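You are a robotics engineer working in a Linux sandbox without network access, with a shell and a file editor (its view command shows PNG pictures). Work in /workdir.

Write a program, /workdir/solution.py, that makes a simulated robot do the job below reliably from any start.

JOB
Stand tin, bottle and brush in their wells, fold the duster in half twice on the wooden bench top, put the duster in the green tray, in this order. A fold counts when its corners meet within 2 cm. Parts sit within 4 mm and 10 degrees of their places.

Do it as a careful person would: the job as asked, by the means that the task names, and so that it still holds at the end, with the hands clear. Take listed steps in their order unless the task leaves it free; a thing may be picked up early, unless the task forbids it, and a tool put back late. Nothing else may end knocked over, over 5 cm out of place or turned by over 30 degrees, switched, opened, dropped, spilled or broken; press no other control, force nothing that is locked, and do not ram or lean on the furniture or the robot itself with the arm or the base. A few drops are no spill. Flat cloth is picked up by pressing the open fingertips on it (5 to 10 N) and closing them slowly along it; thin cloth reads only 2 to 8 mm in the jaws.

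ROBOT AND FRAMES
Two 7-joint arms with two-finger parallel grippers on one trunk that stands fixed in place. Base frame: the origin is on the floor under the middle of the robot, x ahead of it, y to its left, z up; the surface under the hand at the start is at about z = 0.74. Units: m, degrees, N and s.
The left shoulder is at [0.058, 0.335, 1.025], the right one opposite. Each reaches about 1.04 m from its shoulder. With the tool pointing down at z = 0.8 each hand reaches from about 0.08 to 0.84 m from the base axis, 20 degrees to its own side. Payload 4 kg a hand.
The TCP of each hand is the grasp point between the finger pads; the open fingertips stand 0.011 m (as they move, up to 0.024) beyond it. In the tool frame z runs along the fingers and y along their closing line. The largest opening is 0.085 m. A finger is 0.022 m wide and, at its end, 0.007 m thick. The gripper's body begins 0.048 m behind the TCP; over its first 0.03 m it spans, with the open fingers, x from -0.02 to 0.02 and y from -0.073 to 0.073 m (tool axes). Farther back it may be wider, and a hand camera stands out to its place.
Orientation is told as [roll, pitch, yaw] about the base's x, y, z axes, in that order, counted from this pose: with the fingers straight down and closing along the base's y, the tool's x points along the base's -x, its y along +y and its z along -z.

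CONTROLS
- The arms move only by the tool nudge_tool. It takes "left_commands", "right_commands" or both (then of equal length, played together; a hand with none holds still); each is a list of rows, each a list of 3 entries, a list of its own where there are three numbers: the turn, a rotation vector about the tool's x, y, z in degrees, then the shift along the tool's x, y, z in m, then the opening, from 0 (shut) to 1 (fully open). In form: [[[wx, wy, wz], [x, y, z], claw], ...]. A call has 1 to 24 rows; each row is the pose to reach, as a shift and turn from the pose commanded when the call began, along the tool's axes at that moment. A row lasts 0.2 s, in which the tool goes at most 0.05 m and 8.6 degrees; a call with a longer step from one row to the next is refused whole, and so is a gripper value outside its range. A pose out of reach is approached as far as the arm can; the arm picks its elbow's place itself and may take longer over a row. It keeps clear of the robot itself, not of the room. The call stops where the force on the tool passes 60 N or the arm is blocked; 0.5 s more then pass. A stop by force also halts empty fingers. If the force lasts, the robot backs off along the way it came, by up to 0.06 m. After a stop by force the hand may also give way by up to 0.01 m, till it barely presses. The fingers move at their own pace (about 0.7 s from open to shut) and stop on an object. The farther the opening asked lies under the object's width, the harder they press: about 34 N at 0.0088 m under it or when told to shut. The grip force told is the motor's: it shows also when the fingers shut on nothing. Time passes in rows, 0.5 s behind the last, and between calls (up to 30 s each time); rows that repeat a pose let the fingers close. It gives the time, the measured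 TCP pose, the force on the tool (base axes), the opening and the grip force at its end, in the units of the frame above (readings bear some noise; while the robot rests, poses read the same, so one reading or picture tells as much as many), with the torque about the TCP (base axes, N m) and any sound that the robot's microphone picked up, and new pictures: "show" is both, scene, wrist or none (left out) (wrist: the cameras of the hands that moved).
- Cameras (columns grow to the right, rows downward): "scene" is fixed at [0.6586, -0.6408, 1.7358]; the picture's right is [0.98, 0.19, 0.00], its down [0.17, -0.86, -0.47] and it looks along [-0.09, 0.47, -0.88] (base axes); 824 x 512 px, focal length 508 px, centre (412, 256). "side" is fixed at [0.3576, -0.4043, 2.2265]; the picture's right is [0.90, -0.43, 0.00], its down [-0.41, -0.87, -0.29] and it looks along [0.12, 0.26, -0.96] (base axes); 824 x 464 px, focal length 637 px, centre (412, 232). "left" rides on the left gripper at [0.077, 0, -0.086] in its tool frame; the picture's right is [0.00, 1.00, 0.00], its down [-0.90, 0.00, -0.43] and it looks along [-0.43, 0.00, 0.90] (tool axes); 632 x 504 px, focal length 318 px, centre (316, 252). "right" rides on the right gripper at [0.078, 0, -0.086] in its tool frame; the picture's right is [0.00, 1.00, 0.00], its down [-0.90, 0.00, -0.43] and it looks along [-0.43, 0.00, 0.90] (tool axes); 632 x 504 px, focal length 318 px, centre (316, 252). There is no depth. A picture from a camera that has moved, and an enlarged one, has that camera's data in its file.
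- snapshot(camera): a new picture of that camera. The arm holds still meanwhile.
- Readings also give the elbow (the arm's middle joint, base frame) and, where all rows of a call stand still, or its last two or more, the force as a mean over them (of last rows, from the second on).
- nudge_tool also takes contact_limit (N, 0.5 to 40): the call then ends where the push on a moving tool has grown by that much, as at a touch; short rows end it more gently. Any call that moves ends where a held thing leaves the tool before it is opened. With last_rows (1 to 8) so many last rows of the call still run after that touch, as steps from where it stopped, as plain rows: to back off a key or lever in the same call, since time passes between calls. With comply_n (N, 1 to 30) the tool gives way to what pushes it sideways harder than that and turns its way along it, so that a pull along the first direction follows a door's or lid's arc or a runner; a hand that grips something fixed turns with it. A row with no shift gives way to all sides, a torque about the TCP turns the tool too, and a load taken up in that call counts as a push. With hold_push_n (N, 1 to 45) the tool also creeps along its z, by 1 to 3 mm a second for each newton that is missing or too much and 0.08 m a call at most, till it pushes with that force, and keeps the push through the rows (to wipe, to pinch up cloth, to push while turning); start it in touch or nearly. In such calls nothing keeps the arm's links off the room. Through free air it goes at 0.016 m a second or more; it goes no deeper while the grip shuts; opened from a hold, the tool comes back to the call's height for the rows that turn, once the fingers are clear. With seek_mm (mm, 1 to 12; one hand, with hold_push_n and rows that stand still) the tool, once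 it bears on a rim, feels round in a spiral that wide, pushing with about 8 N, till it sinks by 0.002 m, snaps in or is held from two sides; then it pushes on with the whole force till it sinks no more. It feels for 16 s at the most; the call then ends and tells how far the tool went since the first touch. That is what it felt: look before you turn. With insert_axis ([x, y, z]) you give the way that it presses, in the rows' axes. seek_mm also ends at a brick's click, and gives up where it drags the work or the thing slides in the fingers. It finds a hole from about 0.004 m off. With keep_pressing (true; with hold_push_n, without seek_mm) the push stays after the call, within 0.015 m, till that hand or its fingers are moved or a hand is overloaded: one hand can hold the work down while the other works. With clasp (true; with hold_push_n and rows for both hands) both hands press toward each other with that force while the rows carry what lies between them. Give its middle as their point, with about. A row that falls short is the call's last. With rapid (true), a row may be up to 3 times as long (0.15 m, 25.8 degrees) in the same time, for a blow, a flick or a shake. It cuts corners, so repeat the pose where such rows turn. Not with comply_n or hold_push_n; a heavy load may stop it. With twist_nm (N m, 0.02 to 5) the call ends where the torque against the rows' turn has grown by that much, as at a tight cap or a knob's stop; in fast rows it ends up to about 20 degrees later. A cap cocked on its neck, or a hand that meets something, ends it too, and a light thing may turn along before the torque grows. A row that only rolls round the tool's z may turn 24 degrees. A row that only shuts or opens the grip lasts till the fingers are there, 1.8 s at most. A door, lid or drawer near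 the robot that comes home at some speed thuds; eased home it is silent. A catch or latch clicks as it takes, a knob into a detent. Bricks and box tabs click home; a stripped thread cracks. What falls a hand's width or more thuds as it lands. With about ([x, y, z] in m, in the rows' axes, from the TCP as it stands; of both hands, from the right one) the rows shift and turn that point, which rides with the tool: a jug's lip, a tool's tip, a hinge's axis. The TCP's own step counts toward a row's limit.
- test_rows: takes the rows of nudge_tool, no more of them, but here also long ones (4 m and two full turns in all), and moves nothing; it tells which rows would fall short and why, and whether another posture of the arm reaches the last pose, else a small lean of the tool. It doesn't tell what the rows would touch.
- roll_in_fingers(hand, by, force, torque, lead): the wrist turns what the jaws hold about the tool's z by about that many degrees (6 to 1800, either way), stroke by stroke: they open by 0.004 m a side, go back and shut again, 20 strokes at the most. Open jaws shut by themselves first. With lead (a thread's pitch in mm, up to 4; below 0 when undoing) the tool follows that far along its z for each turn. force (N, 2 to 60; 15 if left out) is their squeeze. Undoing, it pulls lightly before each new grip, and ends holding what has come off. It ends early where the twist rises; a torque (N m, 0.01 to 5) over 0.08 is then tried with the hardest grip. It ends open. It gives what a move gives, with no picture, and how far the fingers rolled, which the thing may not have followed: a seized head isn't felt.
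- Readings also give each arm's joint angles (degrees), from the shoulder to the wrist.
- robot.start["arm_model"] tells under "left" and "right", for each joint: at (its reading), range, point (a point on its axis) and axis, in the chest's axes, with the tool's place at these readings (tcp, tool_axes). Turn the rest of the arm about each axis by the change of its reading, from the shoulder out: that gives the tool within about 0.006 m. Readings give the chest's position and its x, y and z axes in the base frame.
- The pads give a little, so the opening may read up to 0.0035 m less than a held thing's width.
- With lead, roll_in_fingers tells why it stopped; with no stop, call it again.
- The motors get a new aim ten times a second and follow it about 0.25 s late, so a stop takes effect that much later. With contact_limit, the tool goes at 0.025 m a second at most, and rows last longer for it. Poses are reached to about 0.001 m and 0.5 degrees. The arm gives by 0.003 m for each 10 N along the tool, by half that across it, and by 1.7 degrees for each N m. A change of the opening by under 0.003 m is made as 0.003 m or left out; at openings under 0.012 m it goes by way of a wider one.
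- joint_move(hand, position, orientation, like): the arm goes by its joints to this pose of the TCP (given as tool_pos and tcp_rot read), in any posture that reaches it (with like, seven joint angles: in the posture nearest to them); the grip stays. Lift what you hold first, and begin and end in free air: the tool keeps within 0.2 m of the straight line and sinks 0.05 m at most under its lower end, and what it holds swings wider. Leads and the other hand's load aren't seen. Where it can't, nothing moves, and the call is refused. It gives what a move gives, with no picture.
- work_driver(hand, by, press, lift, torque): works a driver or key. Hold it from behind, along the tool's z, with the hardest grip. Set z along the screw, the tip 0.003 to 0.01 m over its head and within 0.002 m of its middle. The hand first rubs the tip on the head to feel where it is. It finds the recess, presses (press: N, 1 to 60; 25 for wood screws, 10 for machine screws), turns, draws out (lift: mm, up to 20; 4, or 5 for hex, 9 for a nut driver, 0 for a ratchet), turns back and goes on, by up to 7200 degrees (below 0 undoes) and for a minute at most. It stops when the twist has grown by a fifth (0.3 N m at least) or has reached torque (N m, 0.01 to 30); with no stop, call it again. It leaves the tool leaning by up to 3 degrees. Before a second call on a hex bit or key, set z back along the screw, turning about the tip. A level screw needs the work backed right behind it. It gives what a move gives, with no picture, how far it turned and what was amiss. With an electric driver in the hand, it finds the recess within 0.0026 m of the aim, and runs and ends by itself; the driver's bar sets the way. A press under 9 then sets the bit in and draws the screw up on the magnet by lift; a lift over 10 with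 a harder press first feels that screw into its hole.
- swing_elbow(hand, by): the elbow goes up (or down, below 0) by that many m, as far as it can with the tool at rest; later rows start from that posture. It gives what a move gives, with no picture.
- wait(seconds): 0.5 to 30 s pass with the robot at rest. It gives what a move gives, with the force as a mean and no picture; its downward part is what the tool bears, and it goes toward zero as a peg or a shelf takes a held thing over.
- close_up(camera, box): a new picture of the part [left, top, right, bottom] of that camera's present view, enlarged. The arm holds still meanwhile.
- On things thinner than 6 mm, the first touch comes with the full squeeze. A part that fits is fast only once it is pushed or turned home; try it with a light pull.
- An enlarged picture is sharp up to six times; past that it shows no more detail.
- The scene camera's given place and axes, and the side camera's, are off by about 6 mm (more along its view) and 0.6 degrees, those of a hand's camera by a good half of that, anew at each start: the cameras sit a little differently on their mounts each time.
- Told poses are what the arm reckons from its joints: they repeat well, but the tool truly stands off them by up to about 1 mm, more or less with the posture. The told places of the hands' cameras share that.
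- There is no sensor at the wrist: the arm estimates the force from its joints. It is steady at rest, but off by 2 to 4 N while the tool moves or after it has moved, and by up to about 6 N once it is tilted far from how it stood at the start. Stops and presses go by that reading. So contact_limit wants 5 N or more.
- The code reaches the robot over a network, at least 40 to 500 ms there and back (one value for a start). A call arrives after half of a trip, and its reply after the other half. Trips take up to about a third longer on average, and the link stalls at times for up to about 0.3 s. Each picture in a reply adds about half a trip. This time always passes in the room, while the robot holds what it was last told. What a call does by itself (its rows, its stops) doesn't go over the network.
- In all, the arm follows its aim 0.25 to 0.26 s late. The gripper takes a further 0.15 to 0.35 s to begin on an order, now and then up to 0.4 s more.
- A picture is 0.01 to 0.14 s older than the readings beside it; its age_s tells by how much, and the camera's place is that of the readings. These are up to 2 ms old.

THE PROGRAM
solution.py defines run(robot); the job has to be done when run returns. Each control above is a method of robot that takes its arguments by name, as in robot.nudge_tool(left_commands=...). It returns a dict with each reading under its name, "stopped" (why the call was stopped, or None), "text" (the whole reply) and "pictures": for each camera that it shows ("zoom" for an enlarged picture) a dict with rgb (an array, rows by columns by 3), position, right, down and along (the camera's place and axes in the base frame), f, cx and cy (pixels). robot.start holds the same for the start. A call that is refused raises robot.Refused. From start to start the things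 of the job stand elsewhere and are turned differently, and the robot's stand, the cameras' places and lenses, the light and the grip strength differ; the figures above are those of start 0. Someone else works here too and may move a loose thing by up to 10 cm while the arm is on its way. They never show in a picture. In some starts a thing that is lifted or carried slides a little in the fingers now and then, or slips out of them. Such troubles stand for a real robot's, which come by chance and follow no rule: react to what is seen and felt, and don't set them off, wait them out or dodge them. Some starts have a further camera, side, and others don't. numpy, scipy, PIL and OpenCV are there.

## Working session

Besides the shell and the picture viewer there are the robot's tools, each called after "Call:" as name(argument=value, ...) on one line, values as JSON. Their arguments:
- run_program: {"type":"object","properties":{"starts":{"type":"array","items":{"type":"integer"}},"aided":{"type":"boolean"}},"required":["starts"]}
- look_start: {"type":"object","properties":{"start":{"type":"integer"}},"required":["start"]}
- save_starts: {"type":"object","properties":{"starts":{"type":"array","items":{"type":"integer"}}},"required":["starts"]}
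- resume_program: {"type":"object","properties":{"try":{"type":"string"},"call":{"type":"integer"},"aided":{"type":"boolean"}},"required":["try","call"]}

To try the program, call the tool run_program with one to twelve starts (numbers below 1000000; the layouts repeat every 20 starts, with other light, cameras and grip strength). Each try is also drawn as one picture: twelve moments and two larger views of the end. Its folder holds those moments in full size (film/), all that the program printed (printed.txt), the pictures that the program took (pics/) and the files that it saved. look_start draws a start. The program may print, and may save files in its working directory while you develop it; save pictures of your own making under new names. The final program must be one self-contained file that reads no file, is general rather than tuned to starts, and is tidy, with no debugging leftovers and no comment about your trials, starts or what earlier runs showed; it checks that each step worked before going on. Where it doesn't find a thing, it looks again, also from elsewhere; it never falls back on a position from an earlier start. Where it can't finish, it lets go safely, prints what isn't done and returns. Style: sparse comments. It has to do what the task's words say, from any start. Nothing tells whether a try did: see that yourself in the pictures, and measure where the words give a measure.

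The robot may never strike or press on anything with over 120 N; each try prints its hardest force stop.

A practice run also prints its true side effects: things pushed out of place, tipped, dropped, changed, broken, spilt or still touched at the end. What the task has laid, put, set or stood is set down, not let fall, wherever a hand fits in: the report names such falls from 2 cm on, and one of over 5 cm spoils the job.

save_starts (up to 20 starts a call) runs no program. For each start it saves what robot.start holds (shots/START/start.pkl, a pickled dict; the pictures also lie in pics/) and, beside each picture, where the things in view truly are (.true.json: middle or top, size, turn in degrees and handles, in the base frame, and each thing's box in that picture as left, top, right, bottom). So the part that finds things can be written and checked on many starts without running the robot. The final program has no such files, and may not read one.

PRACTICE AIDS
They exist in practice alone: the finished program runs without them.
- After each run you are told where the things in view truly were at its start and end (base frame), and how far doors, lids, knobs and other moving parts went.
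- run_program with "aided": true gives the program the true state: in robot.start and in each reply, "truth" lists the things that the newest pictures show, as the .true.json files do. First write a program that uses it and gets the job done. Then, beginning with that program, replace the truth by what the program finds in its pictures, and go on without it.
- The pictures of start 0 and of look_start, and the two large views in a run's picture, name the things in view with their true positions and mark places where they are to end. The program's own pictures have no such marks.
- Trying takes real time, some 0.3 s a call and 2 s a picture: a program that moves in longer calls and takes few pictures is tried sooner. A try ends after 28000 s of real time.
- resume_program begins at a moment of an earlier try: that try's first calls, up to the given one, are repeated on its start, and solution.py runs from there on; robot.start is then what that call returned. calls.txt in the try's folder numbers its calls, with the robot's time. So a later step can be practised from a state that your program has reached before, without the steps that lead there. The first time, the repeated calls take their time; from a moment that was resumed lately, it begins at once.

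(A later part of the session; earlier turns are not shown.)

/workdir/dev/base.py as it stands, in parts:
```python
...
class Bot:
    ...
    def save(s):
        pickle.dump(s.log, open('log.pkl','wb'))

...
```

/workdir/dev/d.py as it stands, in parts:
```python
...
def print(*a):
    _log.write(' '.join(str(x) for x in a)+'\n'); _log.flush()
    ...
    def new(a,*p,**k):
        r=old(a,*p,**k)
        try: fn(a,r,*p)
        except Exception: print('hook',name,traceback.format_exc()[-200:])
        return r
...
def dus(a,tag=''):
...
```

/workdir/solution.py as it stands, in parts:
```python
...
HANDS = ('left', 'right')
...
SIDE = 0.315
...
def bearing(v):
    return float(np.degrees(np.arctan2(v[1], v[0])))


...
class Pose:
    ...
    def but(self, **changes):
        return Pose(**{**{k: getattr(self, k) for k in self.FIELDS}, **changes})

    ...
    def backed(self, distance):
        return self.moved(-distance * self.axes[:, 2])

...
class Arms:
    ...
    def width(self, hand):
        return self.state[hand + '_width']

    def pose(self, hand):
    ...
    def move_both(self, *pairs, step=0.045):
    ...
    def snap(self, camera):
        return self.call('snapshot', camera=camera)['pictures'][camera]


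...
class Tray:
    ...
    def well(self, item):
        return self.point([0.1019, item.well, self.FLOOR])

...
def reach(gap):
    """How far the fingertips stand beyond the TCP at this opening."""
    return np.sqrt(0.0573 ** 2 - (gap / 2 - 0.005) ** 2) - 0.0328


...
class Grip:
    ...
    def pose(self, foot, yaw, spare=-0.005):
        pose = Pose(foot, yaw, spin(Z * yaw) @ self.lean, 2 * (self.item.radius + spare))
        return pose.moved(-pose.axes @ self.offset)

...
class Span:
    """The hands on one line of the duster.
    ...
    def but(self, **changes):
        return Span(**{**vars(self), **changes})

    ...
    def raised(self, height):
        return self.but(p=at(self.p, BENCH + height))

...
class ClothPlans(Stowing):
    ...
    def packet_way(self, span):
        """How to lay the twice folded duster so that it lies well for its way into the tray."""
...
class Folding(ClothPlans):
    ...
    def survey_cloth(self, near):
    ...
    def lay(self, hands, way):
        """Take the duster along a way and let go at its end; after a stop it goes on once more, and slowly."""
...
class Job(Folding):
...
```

View /workdir/runs/074_start654/film.png

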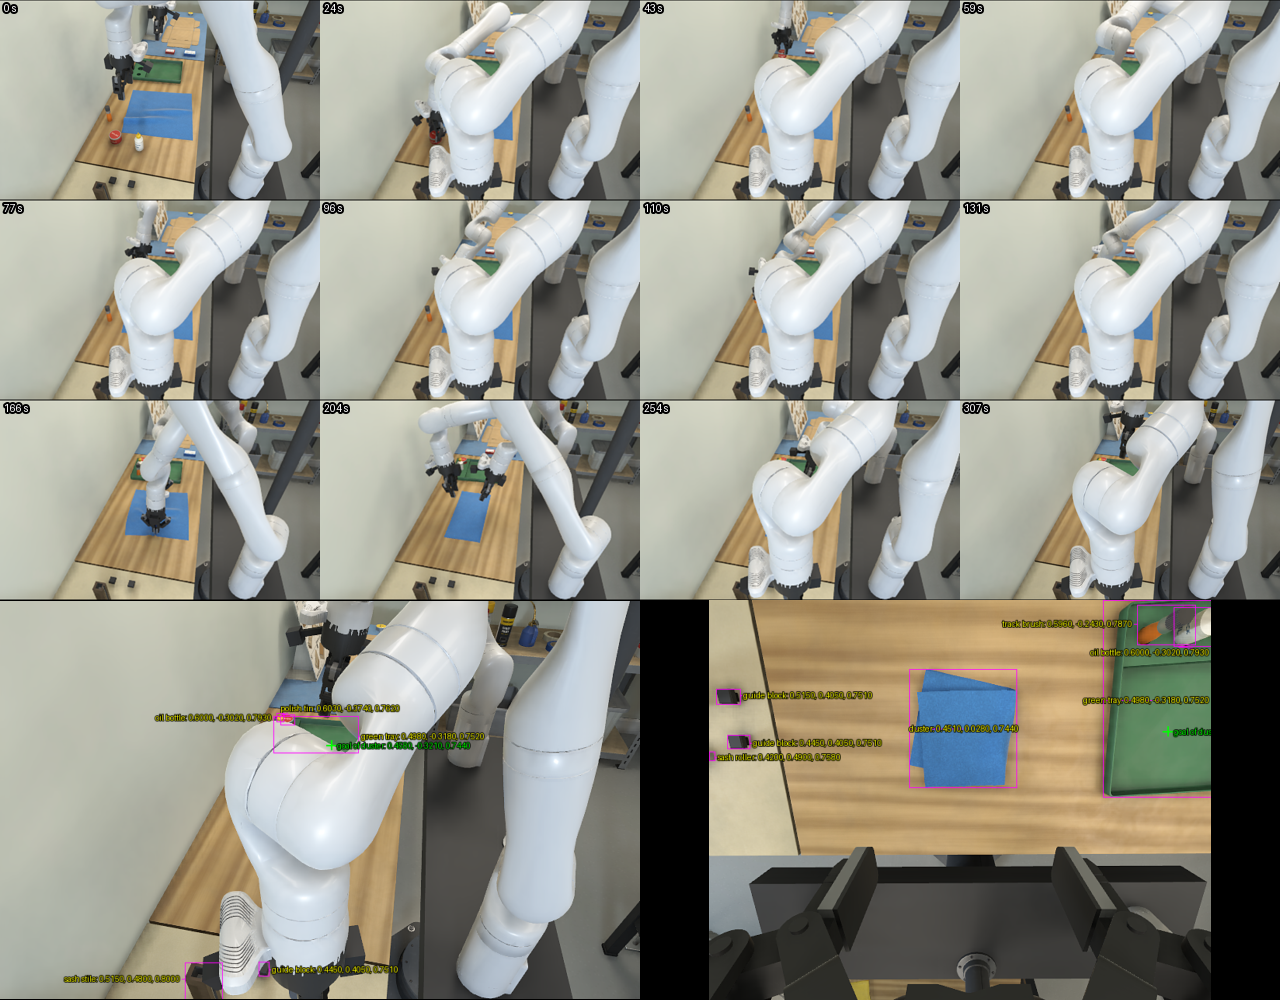

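```bash
cd /workdir && sed -n 1075,1400p solution.py
```

```text
    """The hands on one line of the duster.

    p is the middle between their fingertips and turn the line's bearing from the right hand to the left one. Each
    hand leans toward the other by its splay, and ahead by its tilt; a tilted hand keeps its lower finger on the line.
    """

    def __init__(self, p, turn, half, yaws, splay=(0, 0), tilt=(0, 0), gap=0.0):
        self.p, self.turn, self.half, self.yaws = np.array(p, float), turn, half, yaws
        self.splay, self.tilt, self.gap = splay, np.array(tilt) * np.ones(2), gap

    def but(self, **changes):
        return Span(**{**vars(self), **changes})

    def moved(self, shift):
        return self.but(p=self.p + shift)

    def raised(self, height):
        return self.but(p=at(self.p, BENCH + height))

    @property
    def ahead(self):
        return heading(self.turn + 90)

    def __getitem__(self, hand):
        index, outward = HANDS.index(hand), heading(self.turn) * SIGN[hand]
        pose = Pose(self.p + outward * self.half, self.turn + self.yaws[index],
                    self.ahead * self.tilt[index] - outward * self.splay[index], self.gap)
        closing = pose.axes[:, 1] * np.sign(pose.axes[:, 1] @ self.ahead)
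        return pose.backed(reach(self.gap)).moved(closing * self.gap / 2 * min(self.tilt[index] / 20, 1))

    def drag(self, track):
        """The way down to this line that draws the hanging duster flat ahead of it."""
        return [self.but(tilt=self.tilt * share).moved(self.ahead * far + Z * high) for far, high, share in track]

    def area(self, half, start, end):
        grid = np.stack(np.meshgrid(np.linspace(-half, half, 7), np.linspace(start, end, 7), 0), -1).reshape(-1, 3)
        return self.p + grid @ spin(Z * self.turn).T


class ClothPlans(Stowing):
    """Choosing where the duster is laid and how it gets into the tray."""

    def is_bare(self, points):
        return self.on_top(points, 0.005).all() and not self.on_tray(points, 0.025).any()

    def room_along(self, hands, way):
        """The least clearance of the hands on a way and as they let go at its end."""
        end = way[-1].but(gap=0.036)
        return min(self.room(h, [span[h] for span in way] + [end[h], end[h].backed(0.045)]) for h in hands)

    def strip_way(self, span):
        x = np.clip(0.55, self.low[0] + 0.22, self.high[0] - 0.17)
        ends = (span.but(p=[x, y, BENCH + 0.006], turn=90, tilt=12) for y in np.arange(-0.2, 0.3, 0.01))
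        return max(ends, key=lambda end: self.is_bare(end.area(0.165, 0, 0.2)) - abs(end.p[1] - 0.04)).drag(FIRST_FOLD)

    def best_way(self, hands, options, least=-np.inf):
        """Of these pairs of cost and way, that with least cost and lack of room: its merit, below zero, and the way."""
        best = (-np.inf, None)
        for cost, way in sorted(options, key=lambda option: option[0]):
            if max(best[0], least) > -cost:
                break
            merit = 3 * min(self.room_along(hands, way) - 0.01, 0) - cost
            best = (merit, way) if merit > best[0] else best
        return best

    def packet_way(self, span):
        """How to lay the twice folded duster so that it lies well for its way into the tray."""
        entries, options = self.entries(), []
        for x, y, turn in product(np.arange(0.34, 0.7, 0.03), np.arange(-0.2, 0.3, 0.04), range(-20, 21, 10)):
            end = span.but(p=[x, y, BENCH + 0.011], turn=turn)
            if self.is_bare(end.area(0.09, -0.06, 0.23)):
                rest = min(cost + 0.03 * np.linalg.norm(last.p - end.p) + 1e-4 * abs(last.turn - turn)
                           for cost, last in entries)
                options.append((rest, end))
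        best, best_way = -0.5, None
        for rest, end in sorted(options, key=lambda option: option[0]):
            ways = [(5e-4 * (50 - sum(tilt)) + 5e-5 * abs(end.turn), end.but(tilt=tilt).drag(SECOND_FOLD))
                    for tilt in ((15, 35), (15, 25), (5, 20))]
            merit, way = self.best_way(HANDS, ways, best + rest + 0.002)
            if merit > best + rest + 0.002:
                scooping, scoop = self.scoop_way(end.p, end.turn)
                merit += scooping + self.tray_way(scoop[-1], entries, best - merit - scooping)[0]
                best, best_way = (merit, way) if merit > best else (best, best_way)
        if best_way is None:
            raise Trouble('the top has no room for the second fold')
        return best_way

    def scoop_way(self, spot, turn):
        """The way on which the right hand's lower finger slides under a fold."""
        span = Span(spot, turn, 0, (0, -180), gap=0.04).raised(0.006)
        ways = [(1e-3 * (40 - tilt), span.but(tilt=tilt).drag(SCOOP)) for tilt in (40, 34, 28)]
        return self.best_way(['right'], ways)

    def entries(self):
        """For each bare wall of the tray: the cost of bringing the duster over it, and the line where it is left."""
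        entries = []
        for side in (0, 90, -90):
            turn, options = wrap(self.tray.yaw + side + 90), []
            for tilt, far in product((32, 24, 16, 8, 0), (0.067, 0.058)):
                end = Span(self.tray.middle - heading(turn + 90) * far + Z * 0.009, turn, 0, (0, -180), tilt=tilt)
                options.append((4e-4 * (32 - tilt) + 0.067 - far, end.drag(INTO_TRAY[-3:])))
            merit, way = self.best_way(['right'], options)
            entries.append((-merit, way[-1]))
        return entries

    def drawn_way(self, span, end, lead, run):
        """The cost and the curve on which the duster trails behind the hand, over the tray's wall and in."""
        guides = [span.p, span.p - span.ahead * lead, end.p + end.ahead * run, end.p + end.ahead * 0.015]
        way, tail, cost = [span.moved(span.ahead * 0.003).raised(0.045)], span.p + span.ahead * 0.1, 0
        for t in np.linspace(0, 1, 17)[1:]:
            point = np.array([(1 - t) ** 3, 3 * t * (1 - t) ** 2, 3 * t * t * (1 - t), t ** 3]) @ guides
            tail = point + unit(at(tail - point, 0)) * 0.1
            lag = wrap(bearing(tail - point) - 90 - end.turn)
            tilt = span.tilt + (end.tilt - span.tilt) * min(2 * t, 1)
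            way.append(span.but(p=point, turn=end.turn + lag * (1 - t ** 4), tilt=tilt).raised(0.045))
            cost += 0.03 * np.linalg.norm(way[-1].p - way[-2].p) + 1e-4 * abs(way[-1].turn - way[-2].turn)
        swept = np.concatenate([s.area(0.08, 0, 0.16) for s in way])
        cost += 3 * max(0.012 - self.clearance(swept, 0), 0) + 0.03 * (1 - self.on_top(swept).mean())
        return cost + 1e-3 * max(abs(lag) - 8, 0), way + [end]

    def hung_way(self, span, end):
        """The cost and the way on which the duster is lifted over the things in their wells."""
        over = span.but(tilt=15)
        return 0.08, [over.moved(span.ahead * 0.08).raised(0.16), over.raised(0.275)] + end.drag(INTO_TRAY)

    def tray_way(self, span, entries, least=-np.inf):
        span, options = span.but(gap=0), []
        for cost, end in entries:
            if -cost > least:
                ways = [self.drawn_way(span, end, *curve) for curve in product((0.02, 0.12, 0.24), (0.15, 0.3, 0.45))]
                options += [(cost + more, way) for more, way in ways + [self.hung_way(span, end)]]
        return self.best_way(['right'], options, least)


class Folding(ClothPlans):
    """Folding the duster twice and putting it in the tray."""
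    ridge = ONE_RIDGE

    def cloth_in(self, view):
        return find_cloth(view, lambda p: self.on_top(p, -0.005), BENCH + 0.002)

    def seen_twice(self, cloth):
        """The duster's outline, moved halfway to where the other hand's camera sees it."""
        view = self.overlook(cloth.centre, 0.35, [max(HANDS, key=self.is_parked)])
        other = view and self.cloth_in(view)
        if not (other and other.whole and abs(other.corners - cloth.corners).max() < 0.018):
            return cloth
        return Cloth(cloth.outline + (other.corners - cloth.corners).mean(0) / 2, cloth.centre[2], True)

    def survey_cloth(self, near):
        def outlined(view):
            self.spot_tray(view)
            self.cloth = self.cloth_in(view)
            return self.cloth and self.cloth.whole

        def found(view):
            return outlined(view) or self.cloth and (view := self.overlook(self.cloth.centre, 0.4)) and outlined(view)

        if not self.search(near, found):
            raise Trouble('the duster is nowhere to be seen')
        return self.cloth

    def follow(self, hands, *spans, step=0.02):
        if len(hands) == 2:
            return self.move_both(*spans, step=step)
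        return self.move(hands[0], *(span[hands[0]] for span in spans), step=step)

    def come_over(self, span):
        return all(self.go(hand, span.raised(0.12)[hand], alone=False) for hand in sorted(HANDS, key=self.is_parked))

    def come_down(self, span, cloth, sure):
        """Bring both hands just over the duster; tells whether it still lies as it was seen."""
        self.move_both(span.raised(0.05))
        if not (sure or all(cloth.still_lies(self.look(hand), self.on_top) for hand in HANDS)):
            return False
        return not self.move_both(span)

    def pinch(self, span, push):
        """Press the open fingertips on the cloth, close them along it and lift it a little."""
        self.play({h: [span[h].backed(-0.0017 * i) for i in (1, 2, 3)] for h in HANDS}, hold_push_n=push)
        self.play({h: [self.pose(h).but(gap=gap) for gap in np.linspace(span.gap, 0, 7)[1:]] for h in HANDS},
                  hold_push_n=push)
        self.play({h: [self.pose(h).backed(0.00017 * push * i) for i in (1, 2, 3)] for h in HANDS})
        self.move_both(span.but(gap=0).raised(0.022), step=0.012)

    def unpinch(self, span):
        """Let go of a pinched ridge and spread it flat with the fingertips."""
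        ajar = span.but(gap=0.036).raised(0.012)
        self.move_both(span.but(gap=0).raised(0.014), ajar, step=0.012)
        self.play({h: [ajar[h].backed(-0.0017 * i) for i in (1, 2, 3)] for h in HANDS}, hold_push_n=6)
        self.play({h: [self.pose(h).but(gap=gap) for gap in np.linspace(0.046, 0.084, 4)] for h in HANDS},
                  hold_push_n=6)
        self.move_both(span.but(gap=0.084).raised(0.03))

    def shut(self, hand, span):
        self.play({hand: [span.but(gap=span.gap * share / 6)[hand] for share in (5, 4, 3, 2, 1, 0, 0)]})

    def lay(self, hands, way):
        """Take the duster along a way and let go at its end; after a stop it goes on once more, and slowly."""
        stopped = self.follow(hands, way[0], step=0.025) or self.follow(hands, *way[1:])
        if stopped:
            here = self.pose(hands[0]).p
            nearest = np.argmin([np.linalg.norm(span[hands[0]].p - here) for span in way[:-1]])
            stopped = self.follow(hands, *way[nearest + 1:], step=0.012)
        short = self.pose(hands[0]).p - way[-1][hands[0]].p
        if short[2] > 0.04:
            raise Trouble('the duster could not be laid down')
        self.release(hands, way[-1].moved(short) if stopped else way[-1])

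    def release(self, hands, span):
        span = span.but(gap=0.036)
        self.follow(hands, span.but(gap=0.013), span.but(gap=0.026), span)
        away = {h: span[h].backed(0.045) for h in hands}
        self.play({h: self.trace(self.pose(h), [pose], 0.015) + self.trace(pose, [pose.moved(Z * 0.05)])
                   for h, pose in away.items()})

    def fold_once(self, cloth, sure):
        """Pinch the middles of two opposite edges, lift the duster by that line and lay it down doubled."""
        left, right = np.mean(cloth.side(3), 0), np.mean(cloth.side(1), 0)
        half = np.linalg.norm(left - right) / 2 - 0.02
        span = Span((left + right) / 2, bearing(left - right), half, (-4, -184), gap=0.04).raised(0.0075)
        if not (self.come_over(span) and self.come_down(span, cloth, sure)):
            return cloth.centre
        self.pinch(span, 7.5)
        self.ridge = min(map(self.width, HANDS))
        if self.ridge < ONE_RIDGE:
            self.unpinch(span)
            return cloth.centre
        span = span.but(half=SIDE / 2 - 0.02, gap=0, yaws=(0, -180))
        self.move_both(span.raised(0.172), step=0.025)
        way = self.strip_way(span)
        self.lay(HANDS, way)
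        return way[-1].p + way[-1].ahead * SIDE / 4

    def fold_again(self, cloth, sure):
        """Pinch both layers at the middles of the long edges, lift the duster and lay it down doubled again."""
        cloth = self.seen_twice(cloth)
        along = unit(cloth.corners[3] - cloth.corners[2])
        middle, across = cloth.corners.mean(0) + along * 0.001, np.cross(along, Z)
        loose, spine = cloth.edge(middle, -across) + across * 0.0185, cloth.edge(middle, across) - across * 0.013
        half = np.linalg.norm(spine - loose) / 2
        span = Span((loose + spine) / 2, bearing(across), half, (180, -180), (10, 20), gap=0.04).raised(0.014)
        held = span.but(half=half + 0.001, gap=0)
        way = self.packet_way(held)
        self.go('left', self.parked('left'), alone=False)
        # With its elbow out, the right wrist stays bent while the hand leans ahead.
        self.repose('right', span.raised(0.2)['right'], ELBOW_OUT)
        if not (self.come_over(span) and self.come_down(span, cloth, sure)):
            return cloth.centre
        self.pinch(span, 22)
        # The loose edges fall open unless the right hand holds more than one layer.
        if self.width('left') < ONE_RIDGE or self.width('right') < self.ridge + 0.0002:
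            self.unpinch(span)
            return cloth.centre
        self.move_both(held.raised(0.172), step=0.025)
        self.lay(HANDS, way)
        return way[-1].p + way[-1].ahead * SIDE / 4

    def put_away(self, cloth, sure):
        """Slide one finger under the second fold, grip it and take the duster into the tray."""
        hand, along = 'right', unit(cloth.corners[2] - cloth.corners[1])
        inward = np.cross(Z, along)
        scooping, scoop = self.scoop_way(cloth.edge(cloth.centre, -inward) + inward * 0.009, bearing(along))
        merit, way = self.tray_way(scoop[-1], self.entries())
        if scooping + merit < -0.2:
            raise Trouble('no hand has room to take the duster into the tray')
        if not (self.go(hand, scoop[0][hand]) and (sure or cloth.still_lies(self.look(hand), self.on_top))):
            return cloth.centre
        self.follow([hand], *scoop[1:3], step=0.03)
        self.follow([hand], scoop[3], step=0.006)
        self.shut(hand, scoop[3])
        if self.width(hand) < FOUR_LAYERS:
            self.release([hand], scoop[3])
            return cloth.centre
        self.lay([hand], way)
        return self.tray.middle

    def in_tray(self, cloth):
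        local = self.tray.local(cloth.outline) - self.tray.local(self.tray.middle)
        return abs(local[:, :2]).max() < 0.107

    def duster(self):
        spot, before = self.cloth.centre if self.cloth else None, None
        for _ in range(10):
            cloth = self.survey_cloth(spot)
            if cloth.folds is None:
                raise Trouble('the duster does not lie neatly')
            if cloth.folds == 2 and self.in_tray(cloth):
                return
            sure = before is not None and abs(cloth.corners - before.corners).max() < 0.006
            spot, before = (self.fold_once, self.fold_again, self.put_away)[cloth.folds](cloth, sure), cloth
        raise Trouble('the duster could not be gripped')


class Job(Folding):
    def work(self):
        self.begin()
        for item in self.items:
            self.stand(item)
        self.duster()

    def left_to_do(self):
        steps = [f'stand the {item.name} in its well' for item in self.items if item not in self.seated]
        if not (self.cloth and self.cloth.folds == 2):
            steps.append('fold the duster twice')
        return steps + ['put the duster in the tray']

    def put_down(self):
        """Lower whatever the hands still hold till it rests, let go and rise."""
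        holding = [h for h in HANDS if self.state[h + '_gripper_force'] > 5 and self.width(h) > ONE_RIDGE]
        if holding:
            down = {h: self.pose(h).but(p=at(self.pose(h).p, BENCH + 0.03)) for h in holding}
            self.play({h: self.trace(self.pose(h), [down[h]], 0.01) for h in holding}, contact_limit=6)
            self.play({h: [self.pose(h).but(gap=self.width(h) + 0.02)] for h in holding})
        low = [h for h in HANDS if self.pose(h).p[2] < SAFE]
        if low:
            self.play({h: self.trace(self.pose(h), [self.pose(h).backed(0.12)], 0.02) for h in low})


def run(robot):
    job = Job(robot)
    try:
        job.work()
    except (Trouble, robot.Refused) as trouble:
        print(f'Stopped: {trouble}. Not done:', ', '.join(job.left_to_do()))
        job.put_down()
```

```bash
cd /workdir && ls runs/074_start654 && python3 - <<'E'
from PIL import Image
import glob
fs=[f for f in sorted(glob.glob('runs/074_start654/pics/*.png')) if int(f.split('/')[-1][:3])>=127]
print(fs)
W=4
im=Image.new('RGB',(W*474,((len(fs)+W-1)//W)*378))
for i,f in enumerate(fs):
    im.paste(Image.open(f).convert('RGB').resize((474,378)),((i%W)*474,(i//W)*378))
im.save('/tmp/m654.png')
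E
cat dev/res617.py; cat dev/x617.py; cat mkd.sh; cat dev/d.py; grep -n "ONE_RIDGE\|FOUR_LAYERS" solution.py | head -3
```

```text
calls.txt
film
film.png
pics
printed.txt
solution.py
['runs/074_start654/pics/127_left.png', 'runs/074_start654/pics/130_right.png', 'runs/074_start654/pics/137_left.png', 'runs/074_start654/pics/138_right.png', 'runs/074_start654/pics/151_right.png', 'runs/074_start654/pics/153_left.png', 'runs/074_start654/pics/160_left.png', 'runs/074_start654/pics/161_right.png', 'runs/074_start654/pics/175_left.png', 'runs/074_start654/pics/177_right.png', 'runs/074_start654/pics/179_right.png']

RES= {'mount': {'left': [0.00381, 0.00084, -0.00665, 0.16844, 0.50605, -0.0928], 'right': [0.0008, -0.00117, -0.00048, -0.20228, 0.1432, 0.05811]}, 'gains': {'left': [1.06766, 1.00755, 0.99], 'right': [1.19286, 1.14087, 1.13132]}, 'low': [0.32600000000000007, -0.449], 'high': [0.798, 0.39899999999999997], 'tray': [0.531, -0.281, -21], 'feet': [None, None, None]}
def resumed(robot,done):
    a=Job(robot); r=RES
    a.mount={h:np.array(v) for h,v in r['mount'].items()}; a.gains={h:np.array(v) for h,v in r['gains'].items()}
    a.low,a.high,a.tray=np.array(r['low']),np.array(r['high']),Tray(*r['tray'])
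    for it,f in zip(a.items,r['feet']): it.foot=f and np.array(f)
    for it in a.items[:done]: it.foot=a.tray.well(it); a.seated.append(it)
    return a
def held(robot):
    a=resumed(robot,3); a.ridge=0.0024
    l,r=(a.pose(h).backed(-reach(0)).p for h in HANDS)
    return a,Span((l+r)/2,bearing(l-r),np.linalg.norm((l-r)[:2])/2,(180,-180),(10,20),gap=0.04).raised(0.014)
Folding.put_away=lambda a,c,s: 1/0
def run(robot):
    try:
        a,span=held(robot)
        a.unpinch(span)
        a.cloth=Cloth(span.area(0.08,-0.15,0.15),BENCH,True)
        a.duster(); print('end')
    except Exception: print(traceback.format_exc()[-150:])
#!/bin/bash
cd /workdir; ./mk.sh dev/m.py dev/v.py dev/f.py dev/j.py dev/c.py dev/z.py "$@"

import traceback,time,os,re,pickle
_log=open('log.txt','w')
np.set_printoptions(precision=1,suppress=True,linewidth=200)
def print(*a):
    _log.write(' '.join(str(x) for x in a)+'\n'); _log.flush()
NAME={'tin':'polish tin','bottle':'oil bottle','brush':'track brush'}
def startno(): return int(re.search(r'start(\d+)', os.getcwd()).group(1))
def thing(a,name): return next((t for t in a.state.get('truth',[]) if t['name']==name),None)
def T(a): return f"{a.state['time']:.0f}s"
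def after(cls,name,fn):
    old=getattr(cls,name)
    def new(a,*p,**k):
        r=old(a,*p,**k)
        try: fn(a,r,*p)
        except Exception: print('hook',name,traceback.format_exc()[-200:])
        return r
    setattr(cls,name,new)
def note(a,tag,item,hand):
    t=thing(a,NAME[item.name]); p=a.pose(hand); g=thing(a,'green tray')
    s=f"{T(a)} {item.name} {tag} w{a.width(hand)*1000:.1f}"
    if t:
        c=np.array(t['centre']); s+=f" inhand{(c-p.p)@p.axes*1000} tilt{t['tilt']} z{(t['foot_top_z'][0]-BENCH)*1000:.0f}"
        if g: s+=f" well{(c-Tray(*g['centre'][:2],g['yaw']).well(item))[:2]*1000}"
    print(s)
after(Stowing,'take',lambda a,r,g,yaw: print(T(a),g.item.name,'take',r,g.hand,g.lean[:2],round(yaw),'' if g.item.upright else 'LYING'))
after(Stowing,'lower',lambda a,r,g,*p: r>0.003 and note(a,'touch %.0f'%(r*1000),g.item,g.hand))
after(Stowing,'finish_move',lambda a,r,g: note(a,'let go '+('seated' if g.item in a.seated else 'NOT SEATED'),g.item,g.hand))
after(Workplace,'unwind',lambda a,r,h: print(T(a),'unwind',h))
def dus(a,tag=''):
    t=thing(a,'duster') or (tag=='seen' and getattr(a,'ld',None)); s=f"{T(a)} {tag} w{a.width('left')*1000:.1f}/{a.width('right')*1000:.1f}"
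    if tag=='seen': s=f"{T(a)} seen {a.cloth.size*1000} {a.cloth.fill:.2f} yaw{a.cloth.yaw:.0f} folds {a.cloth.folds}"+(f" intray {a.tray.local(a.cloth.centre)[:2]*1000+[40,0]} {abs((a.tray.local(a.cloth.outline)+[.04,0,0])[:,:2]).max()*1000:.0f}" if a.on_tray(a.cloth.centre) else '')
    if t:
        C=np.array(t['own_corners']); D=lambda i,j: round(1000*np.linalg.norm(C[i]-C[j])); V=lambda i,j:'(%d %d %d)'%tuple(np.round((C[i]-C[j])*1000))
        s+=f" top{(t['top_z']-.74)*1000:.0f}"
        if D(0,1)<100: s+=f" MAX {max(D(i,j) for i in range(4) for j in range(4))} 0-3{V(0,3)} 1-2{V(1,2)} 3-2{V(3,2)}"
        elif D(0,3)<100: s+=f" 0-3{V(0,3)} 1-2{V(1,2)} len {D(0,1)} {D(3,2)}"
    print(s)
after(Folding,'survey_cloth',lambda a,r,*p: dus(a,'seen'))
_pinch0=Folding.pinch
def pinch0(a,span,push):
    t=thing(a,'duster') or getattr(a,'ld',None)
    if push>10 and t:
        C=np.array(t['own_corners']); u=unit(at(C[3]-C[2],0)); acr=np.cross(u,Z); b=C[2:].mean(0); tp=C[:2].mean(0); o=heading(span.turn)*span.half
        print('aim left in %.1f right in %.1f top %.1f along %.1f/%.1f'%tuple(1000*v for v in (SIDE/2-(span.p+o-b)@acr,(span.p-o-b)@acr,(span.p-o-tp)@acr,(span.p-b)@u,(span.p-tp)@u)))
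    _pinch0(a,span,push); dus(a,'pinch')
    if push>10: a.snap('left')
Folding.pinch=pinch0
after(Stowing,'carry',lambda a,r,g,*p: (not r or abs(a.width(g.hand)-a.taken_width)>.0005) and print(T(a),g.item.name,'CARRY',r,'%.1f->%.1f'%(a.taken_width*1000,a.width(g.hand)*1000)))
after(Folding,'unpinch',lambda a,r,*p: dus(a,'UNPINCH'))
after(Folding,'come_down',lambda a,r,*p: r or print(T(a),'MOVED'))
J=lambda a:' '.join('%d'%round(v) for v in a.state['right_joint angles'])
after(Folding,'come_over',lambda a,r,sp: sp.splay[1] and print(T(a),'spread',J(a)))
_release=Folding.release
def release(a,hands,span):
    dus(a,'laid (%.0f %.0f %.0f)'%(span.p[0]*1000,span.p[1]*1000,span.turn)+(' J '+J(a) if span.tilt[1]==35 else '')); _release(a,hands,span)
Folding.release=release
def look(a,hand):
    pic=a.snap(hand); a.ld=thing(a,'duster'); return View(pic,a.mount[hand],a.gains[hand])
Workplace.look=look
def fin(a,r):
    hand=min(HANDS,key=a.is_parked); v=a.look(hand); ok=a.spot_tray(v); out=[]
    for it in a.items:
        w=a.tray.well(it); sc,foot,_=it.confirm(v,w,Tray.DECK-Tray.FLOOR); out.append('%.2f/%.1f'%(sc,1000*np.linalg.norm(foot-w)))
    print(T(a),'final',ok,*out)
after(Folding,'duster',fin)
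_play=Arms.play
def play(a,tracks,**o):
    if a.state['time']>480: raise SystemError('too long')
    r=_play(a,tracks,**o)
    for h,rows in tracks.items():
        e=np.linalg.norm(a.pose(h).p-rows[-1].p); ang=np.degrees(Rotation.from_matrix(a.pose(h).axes.T@rows[-1].axes).magnitude())
        txt=' '.join(l for l in a.state['text'].split('\n') if not l.startswith(('left_','right_','time','chest')) and 'allow a turn' not in l)
        if not o and (r or e>0.012 or ang>2.5 or 'out of reach' in txt):
            print('OFF',T(a),h,round(e*1000),round(ang),np.round(rows[-1].p*1000),round(rows[-1].yaw),np.round(rows[-1].lean[:2]),np.round(a.state[h+'_joint angles']).astype(int),str(r)[:60],txt[:130])
    return r
Arms.play=play
_run=run
def run(robot):
    try: _run(robot); print('end')
    except Exception: print(traceback.format_exc())

after(Folding,'seen_twice',lambda a,r,c: print('twice',(r.corners-c.corners).mean(0)[:2]*1000))
after(Stowing,'roll_aside',lambda a,r,*p: print(T(a),'ROLLED'))
18:ONE_RIDGE, FOUR_LAYERS = 0.0012, 0.0022
1211:    ridge = ONE_RIDGE
1300:        if self.ridge < ONE_RIDGE:
```

View /tmp/m654.png

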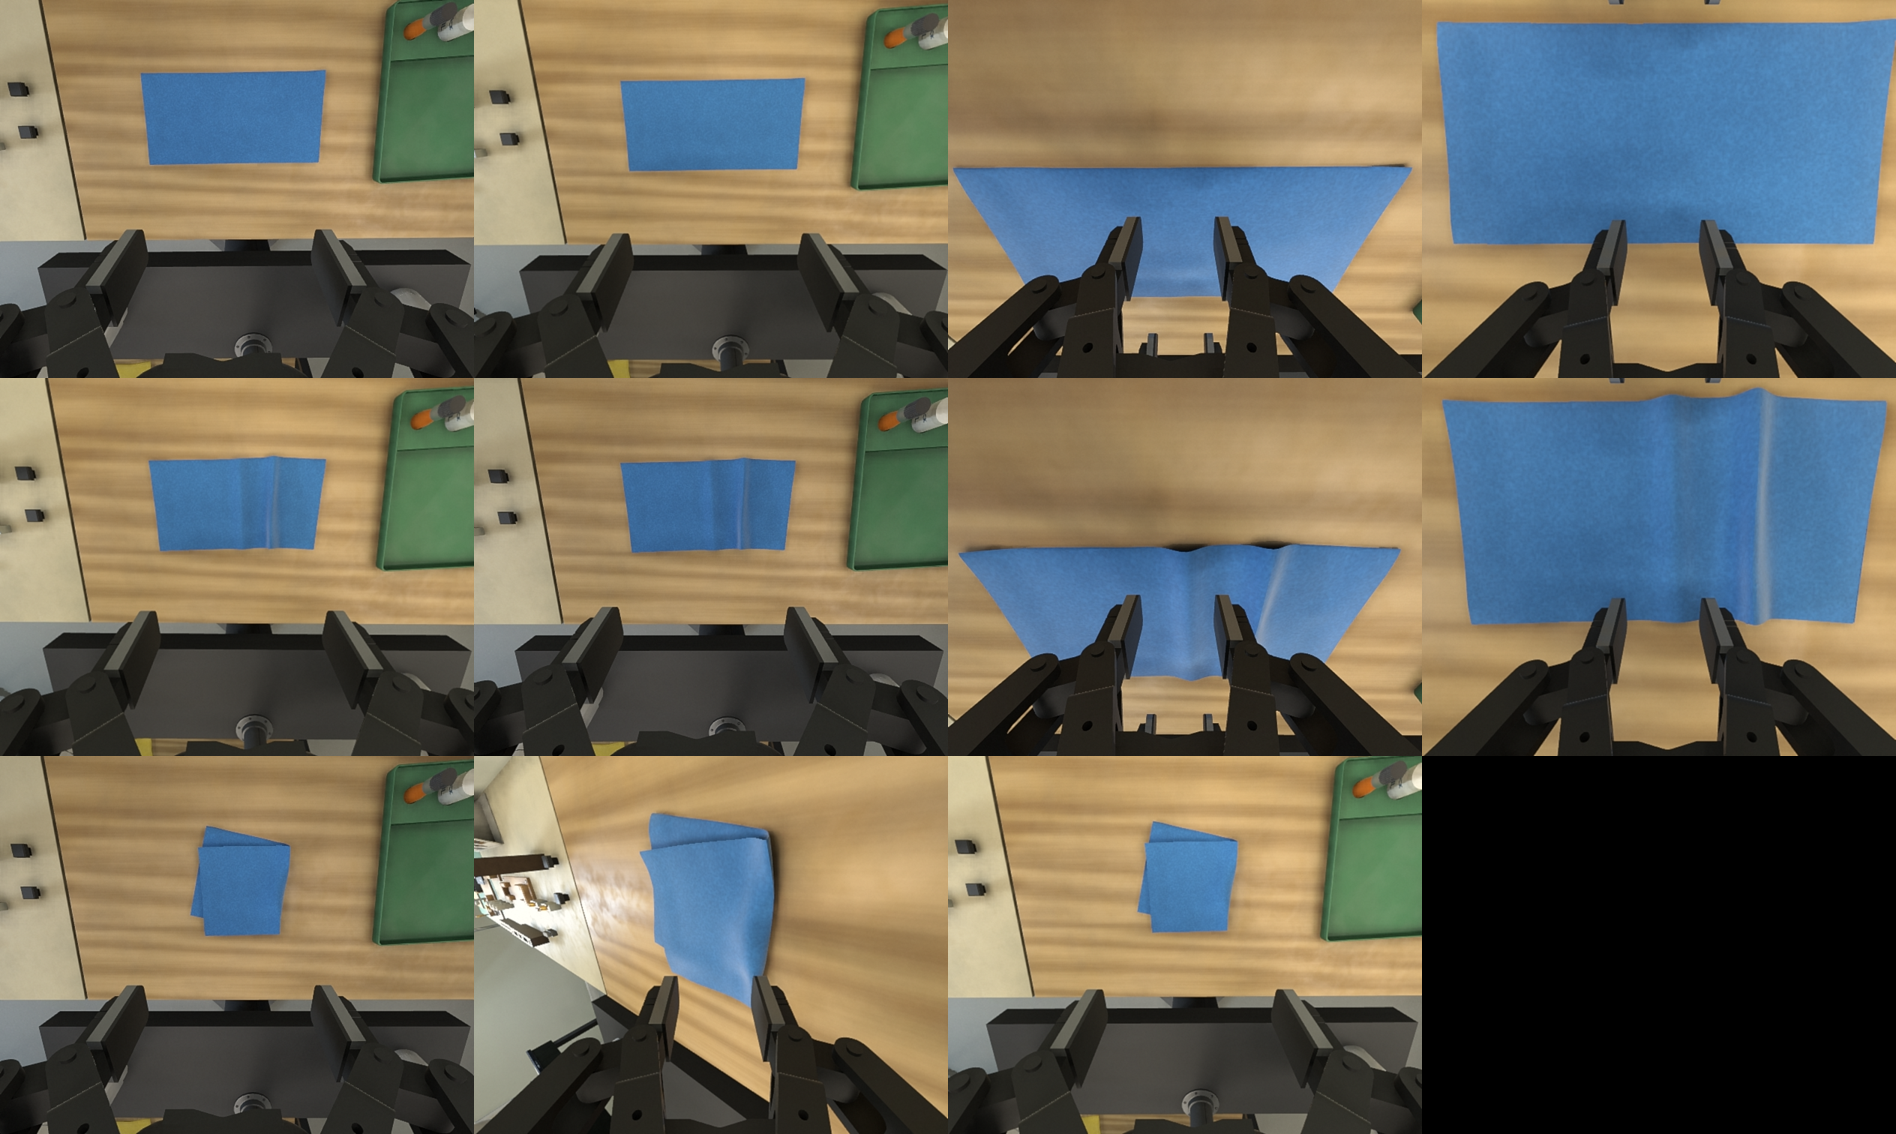

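```bash
cd /workdir && cat > dev/res654.py <<'E'

RES= {'mount': {'left': [0]*6, 'right': [0]*6}, 'gains': {'left': [1,1,1], 'right': [1,1,1]}, 'low': [0.226, -0.499], 'high': [0.698, 0.349], 'tray': [0.498, -0.318, 3], 'feet': [None, None, None]}
def resumed(robot,done):
    a=Job(robot); r=RES
    a.mount={h:np.array(v,float) for h,v in r['mount'].items()}; a.gains={h:np.array(v,float) for h,v in r['gains'].items()}
    a.low,a.high,a.tray=np.array(r['low']),np.array(r['high']),Tray(*r['tray'])
    for it,f in zip(a.items,r['feet']): it.foot=f and np.array(f)
    for it in a.items[:done]: it.foot=a.tray.well(it); a.seated.append(it)
    return a
E
cat > dev/x654.py <<'E'
def held(robot):
    a=resumed(robot,3); a.ridge=0.0024
    l,r=(a.pose(h).backed(-reach(0)).p for h in HANDS)
    return a,Span((l+r)/2,bearing(l-r),np.linalg.norm((l-r)[:2])/2,(180,-180),(10,20),gap=0.04).raised(0.014)
def run(robot):
    try:
        a,span=held(robot)
        print('widths',a.width('left'),a.width('right'))
        a.snap('left'); a.snap('right'); dus(a,'held')
        h=span.but(half=span.half+0.001,gap=0)
        way=a.packet_way(h)
        a.move_both(h.raised(0.172),step=0.025); a.snap('left'); dus(a,'up')
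        a.lay(HANDS,way)
        a.survey_cloth(way[-1].p+way[-1].ahead*SIDE/4); print('end')
    except Exception: print(traceback.format_exc()[-450:])
E
cat mk.sh; ./mkd.sh dev/d.py dev/res654.py dev/x654.py; tail -5 solution.py; grep -h "pinch w" runs/068_*/log.txt runs/069_*/log.txt | awk '{print $3}' | paste - - | tr '\n' ';'
```

```text
#!/bin/bash
cd /workdir; cat "$@" > solution.py; python3 -m py_compile solution.py
        way=a.packet_way(h)
        a.move_both(h.raised(0.172),step=0.025); a.snap('left'); dus(a,'up')
        a.lay(HANDS,way)
        a.survey_cloth(way[-1].p+way[-1].ahead*SIDE/4); print('end')
    except Exception: print(traceback.format_exc()[-450:])
w2.4/2.4	w3.6/6.0;w2.2/2.2	w4.4/4.4;w2.3/2.3	w3.6/5.3;w2.3/2.3	w4.2/6.8;w2.4/2.4	w3.5/6.8;w2.6/2.6	w3.2/5.8;w2.3/2.3	w3.6/3.2;w2.5/2.5	w6.1/5.8;w2.4/2.4	w6.5/6.0;w2.4/2.4	w6.0/3.6;w2.4/2.4	w3.6/4.8;w2.4/2.4	w2.7/2.4;w2.5/2.5	w4.0/6.1;w2.9/2.3	w4.0/4.4;w2.0/2.4	w3.2/2.8;w2.4/2.4	w3.2/5.9;w2.5/2.5	w3.9/5.9;w2.3/2.3	w3.2/3.6;w2.3/2.3	w3.2/4.0;w2.4/2.4	w4.0/4.8;w2.3/2.3	w3.6/6.1;w2.4/2.4	w3.2/4.0;w2.4/2.4	w4.0/4.4;
```

Call:
resume_program(try="runs/074_start654", call=117, aided=true)

```text
start 654: the program ran to its end; ended at 245 s after 10 calls; force stops 0; side effects: none; picture: runs/075_start654/film.png
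truly, at the start (base frame, m): green tray middle [0.497, -0.319, 0.752], turned 3.0 degrees; polish tin middle [0.57, 0.221, 0.758], turned 159.0 degrees; oil bottle middle [0.461, 0.241, 0.789], turned 170.0 degrees; track brush middle [0.637, 0.117, 0.783], turned 143.0 degrees; duster middle [0.42, 0.019, 0.742], its own corners [[0.246, 0.16, 0.741], [0.278, -0.152, 0.741], [0.594, -0.118, 0.742], [0.56, 0.178, 0.741]], 98% lying open; wooden bench top top [0.462, -0.075, 0.74], turned 90.0 degrees; green tray top [0.457, -0.321, 0.744], turned 3.0 degrees; guide block middle [0.515, 0.405, 0.751], turned -90.0 degrees; guide block middle [0.445, 0.405, 0.751], turned -90.0 degrees; sash stile middle [0.515, 0.48, 0.8], turned -180.0 degrees; rivet carton middle [0.46, -0.56, 0.748], turned 0.0 degrees; sash roller middle [0.42, 0.49, 0.758], turned -90.0 degrees; sash stile middle [0.515, 0.565, 0.8], turned -180.0 degrees; roller carton middle [0.325, -0.56, 0.75], turned 0.0 degrees
truly, at the end (base frame, m): green tray middle [0.498, -0.318, 0.752], turned 3.0 degrees; polish tin middle [0.603, -0.374, 0.762], turned 177.0 degrees; oil bottle middle [0.6, -0.302, 0.793], turned 168.0 degrees; track brush middle [0.596, -0.243, 0.787], turned 50.0 degrees; duster middle [0.471, 0.031, 0.745], its own corners [[0.381, 0.102, 0.741], [0.377, 0.08, 0.741], [0.456, 0.142, 0.741], [0.459, 0.132, 0.753]], 30% lying open; wooden bench top top [0.462, -0.075, 0.74], turned 90.0 degrees; green tray top [0.458, -0.321, 0.744], turned 3.0 degrees; roller carton middle [0.325, -0.56, 0.75], turned 0.0 degrees; rivet carton middle [0.46, -0.56, 0.748], turned 0.0 degrees; brown card box inner wall middle [0.415, -0.671, 0.741], turned to -0.0 degrees (shut 90.0,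 open 0.0); brown card box wall top middle [0.415, -0.7, 0.741], turned to -0.0 degrees (shut 90.0, open 0.0); brown card box right front ear middle [0.302, -0.731, 0.741], turned to -0.0 degrees (shut 90.0, open 0.0); brown card box front wall middle [0.415, -0.73, 0.741], turned to -0.0 degrees (shut 90.0, open 0.0); brown card box left front ear middle [0.528, -0.731, 0.741], turned to -0.0 degrees (shut 90.0, open 0.0); brown card box right side middle [0.302, -0.848, 0.741], turned to 0.0 degrees (shut 90.0, open 0.0); brown card box middle [0.415, -0.848, 0.741], turned -180.0 degrees
truly, parts that move: brown card box inner wall turns from 90 (shut) to 0 (open) degrees: -0 at the start, -0 to -0 on the way, -0 at the end; brown card box left front ear turns from 90 (shut) to 0 (open) degrees: -0 at the start, -0 to -0 on the way, -0 at the end; brown card box wall top turns from 90 (shut) to 0 (open) degrees: -0 at the start, -0 to -0 on the way, -0 at the end; brown card box right front ear turns from 90 (shut) to 0 (open) degrees: -0 at the start, -0 to -0 on the way, -0 at the end; brown card box front wall turns from 90 (shut) to 0 (open) degrees: -0 at the start, -0 to -0 on the way, -0 at the end; brown card box right side turns from 90 (shut) to 0 (open) degrees: 0 at the start, 0 to 0 on the way, 0 at the end
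```

```bash
cd /workdir && cp v/cand_c.py solution.py; cat runs/075_start654/log.txt; ls runs/075_start654/pics; python3 - <<'E'
from PIL import Image
import glob
fs=[f for f in sorted(glob.glob('runs/075_start654/pics/*.png'))][-8:]
print(fs)
W=4
im=Image.new('RGB',(W*474,((len(fs)+W-1)//W)*378))
for i,f in enumerate(fs):
    im.paste(Image.open(f).convert('RGB').resize((474,378)),((i%W)*474,(i//W)*378))
im.save('/tmp/m654.png')
E
for d in runs/068_* runs/069_*; do echo $d $(grep "^aim" $d/log.txt | head -1) $(grep "pinch w" $d/log.txt | sed -n 2p | cut -c1-30) $(grep MAX $d/log.txt | grep seen | head -1 | grep -o "MAX [0-9]*"); done
```

```text
widths 0.0032 0.0024
223s held w3.2/2.4 top31 0-3(-7 0 1) 1-2(0 3 2) len 275 278
228s up w3.2/2.4 top186 MAX 88 0-3(-60 -25 25) 1-2(-42 -4 28) 3-2(17 55 0)
235s laid (460 -40 0) w3.5/2.4 top29 MAX 101 0-3(-78 -29 -12) 1-2(-80 -62 0) 3-2(2 -10 12)
244s seen [186.2 200.9] 0.78 yaw1 folds None top29 MAX 100 0-3(-78 -30 -12) 1-2(-79 -62 0) 3-2(3 -10 12)
end
146_left.json
146_left.png
147_right.json
147_right.png
149_left.json
149_left.png
156_left.json
156_left.png
['runs/075_start654/pics/146_left.png', 'runs/075_start654/pics/147_right.png', 'runs/075_start654/pics/149_left.png', 'runs/075_start654/pics/156_left.png']
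runs/068_start560 aim left in 17.0 right in 17.0 top 21.6 along 3.5/2.6 196s pinch w3.6/6.0 top31 0-3( MAX 18
runs/068_start561 aim left in 17.2 right in 15.6 top 20.6 along 3.0/1.5 203s pinch w4.4/4.4 top33 0-3( MAX 13
runs/068_start562 aim left in 15.9 right in 18.1 top 22.6 along 1.2/0.2 178s pinch w3.6/5.3 top34 0-3( MAX 19
runs/068_start564 aim left in 18.1 right in 15.8 top 20.3 along 1.7/0.7 234s pinch w4.2/6.8 top31 0-3( MAX 14
runs/068_start567 aim left in 17.5 right in 14.8 top 19.3 along 1.3/1.4 215s pinch w3.5/6.8 top34 0-3( MAX 15
runs/068_start569 aim left in 18.4 right in 14.9 top 20.4 along 0.1/-0.8 182s pinch w3.2/5.8 top33 0-3( MAX 13
runs/068_start570 aim left in 19.2 right in 13.2 top 19.3 along 1.2/0.3 237s pinch w3.6/3.2 top33 0-3( MAX 19
runs/068_start571 aim left in 18.6 right in 15.0 top 20.0 along 0.1/-0.3 205s pinch w6.1/5.8 top31 0-3( MAX 14
runs/068_start586 aim left in 17.4 right in 15.1 top 20.2 along 3.4/1.4 208s pinch w6.5/6.0 top31 0-3( MAX 14
runs/068_start598 aim left in 18.9 right in 15.7 top 21.2 along 0.1/0.2 205s pinch w6.0/3.6 top32 0-3( MAX 15
runs/068_start611 aim left in 16.9 right in 15.8 top 21.3 along -0.5/-1.4 231s pinch w3.6/4.8 top37 0-3( MAX 13
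runs/068_start617 aim left in 17.9 right in 16.5 top 21.0 along -1.8/-2.7 205s pinch w2.7/2.4 top29 0-3( MAX 99
runs/069_start420 aim left in 16.7 right in 17.7 top 21.7 along 4.9/3.4 197s pinch w4.0/6.1 top37 0-3( MAX 15
runs/069_start436 aim left in 18.4 right in 14.7 top 19.2 along 3.2/3.2 187s pinch w4.0/4.4 top32 0-3( MAX 14
runs/069_start438 aim left in 14.8 right in 18.8 top 23.3 along -0.3/-2.8 248s pinch w3.2/2.8 top33 0-3( MAX 22
runs/069_start451 aim left in 16.8 right in 16.6 top 20.6 along 4.4/3.4 194s pinch w3.2/5.9 top34 0-3( MAX 21
runs/069_start452 aim left in 17.0 right in 16.7 top 21.7 along 2.8/0.9 182s pinch w3.9/5.9 top37 0-3( MAX 15
runs/069_start562 aim left in 17.5 right in 16.5 top 21.0 along 5.0/3.1 189s pinch w3.2/3.6 top35 0-3( MAX 12
runs/069_start570 aim left in 18.2 right in 13.9 top 19.9 along 2.7/2.3 237s pinch w3.2/4.0 top31 0-3( MAX 15
runs/069_start617 aim left in 18.3 right in 15.9 top 20.9 along 0.6/0.2 197s pinch w4.0/4.8 top32 0-3( MAX 14
runs/069_start623 aim left in 18.0 right in 14.8 top 20.8 along 4.2/3.8 243s pinch w3.6/6.1 top34 0-3( MAX 15
runs/069_start625 aim left in 16.2 right in 18.8 top 23.3 along 2.7/1.7 279s pinch w3.2/4.0 top36 0-3( MAX 15
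runs/069_start633 aim left in 17.8 right in 15.8 top 20.8 along 5.0/4.1 193s pinch w4.0/4.4 top32 0-3( MAX 13
runs/069_start635
```

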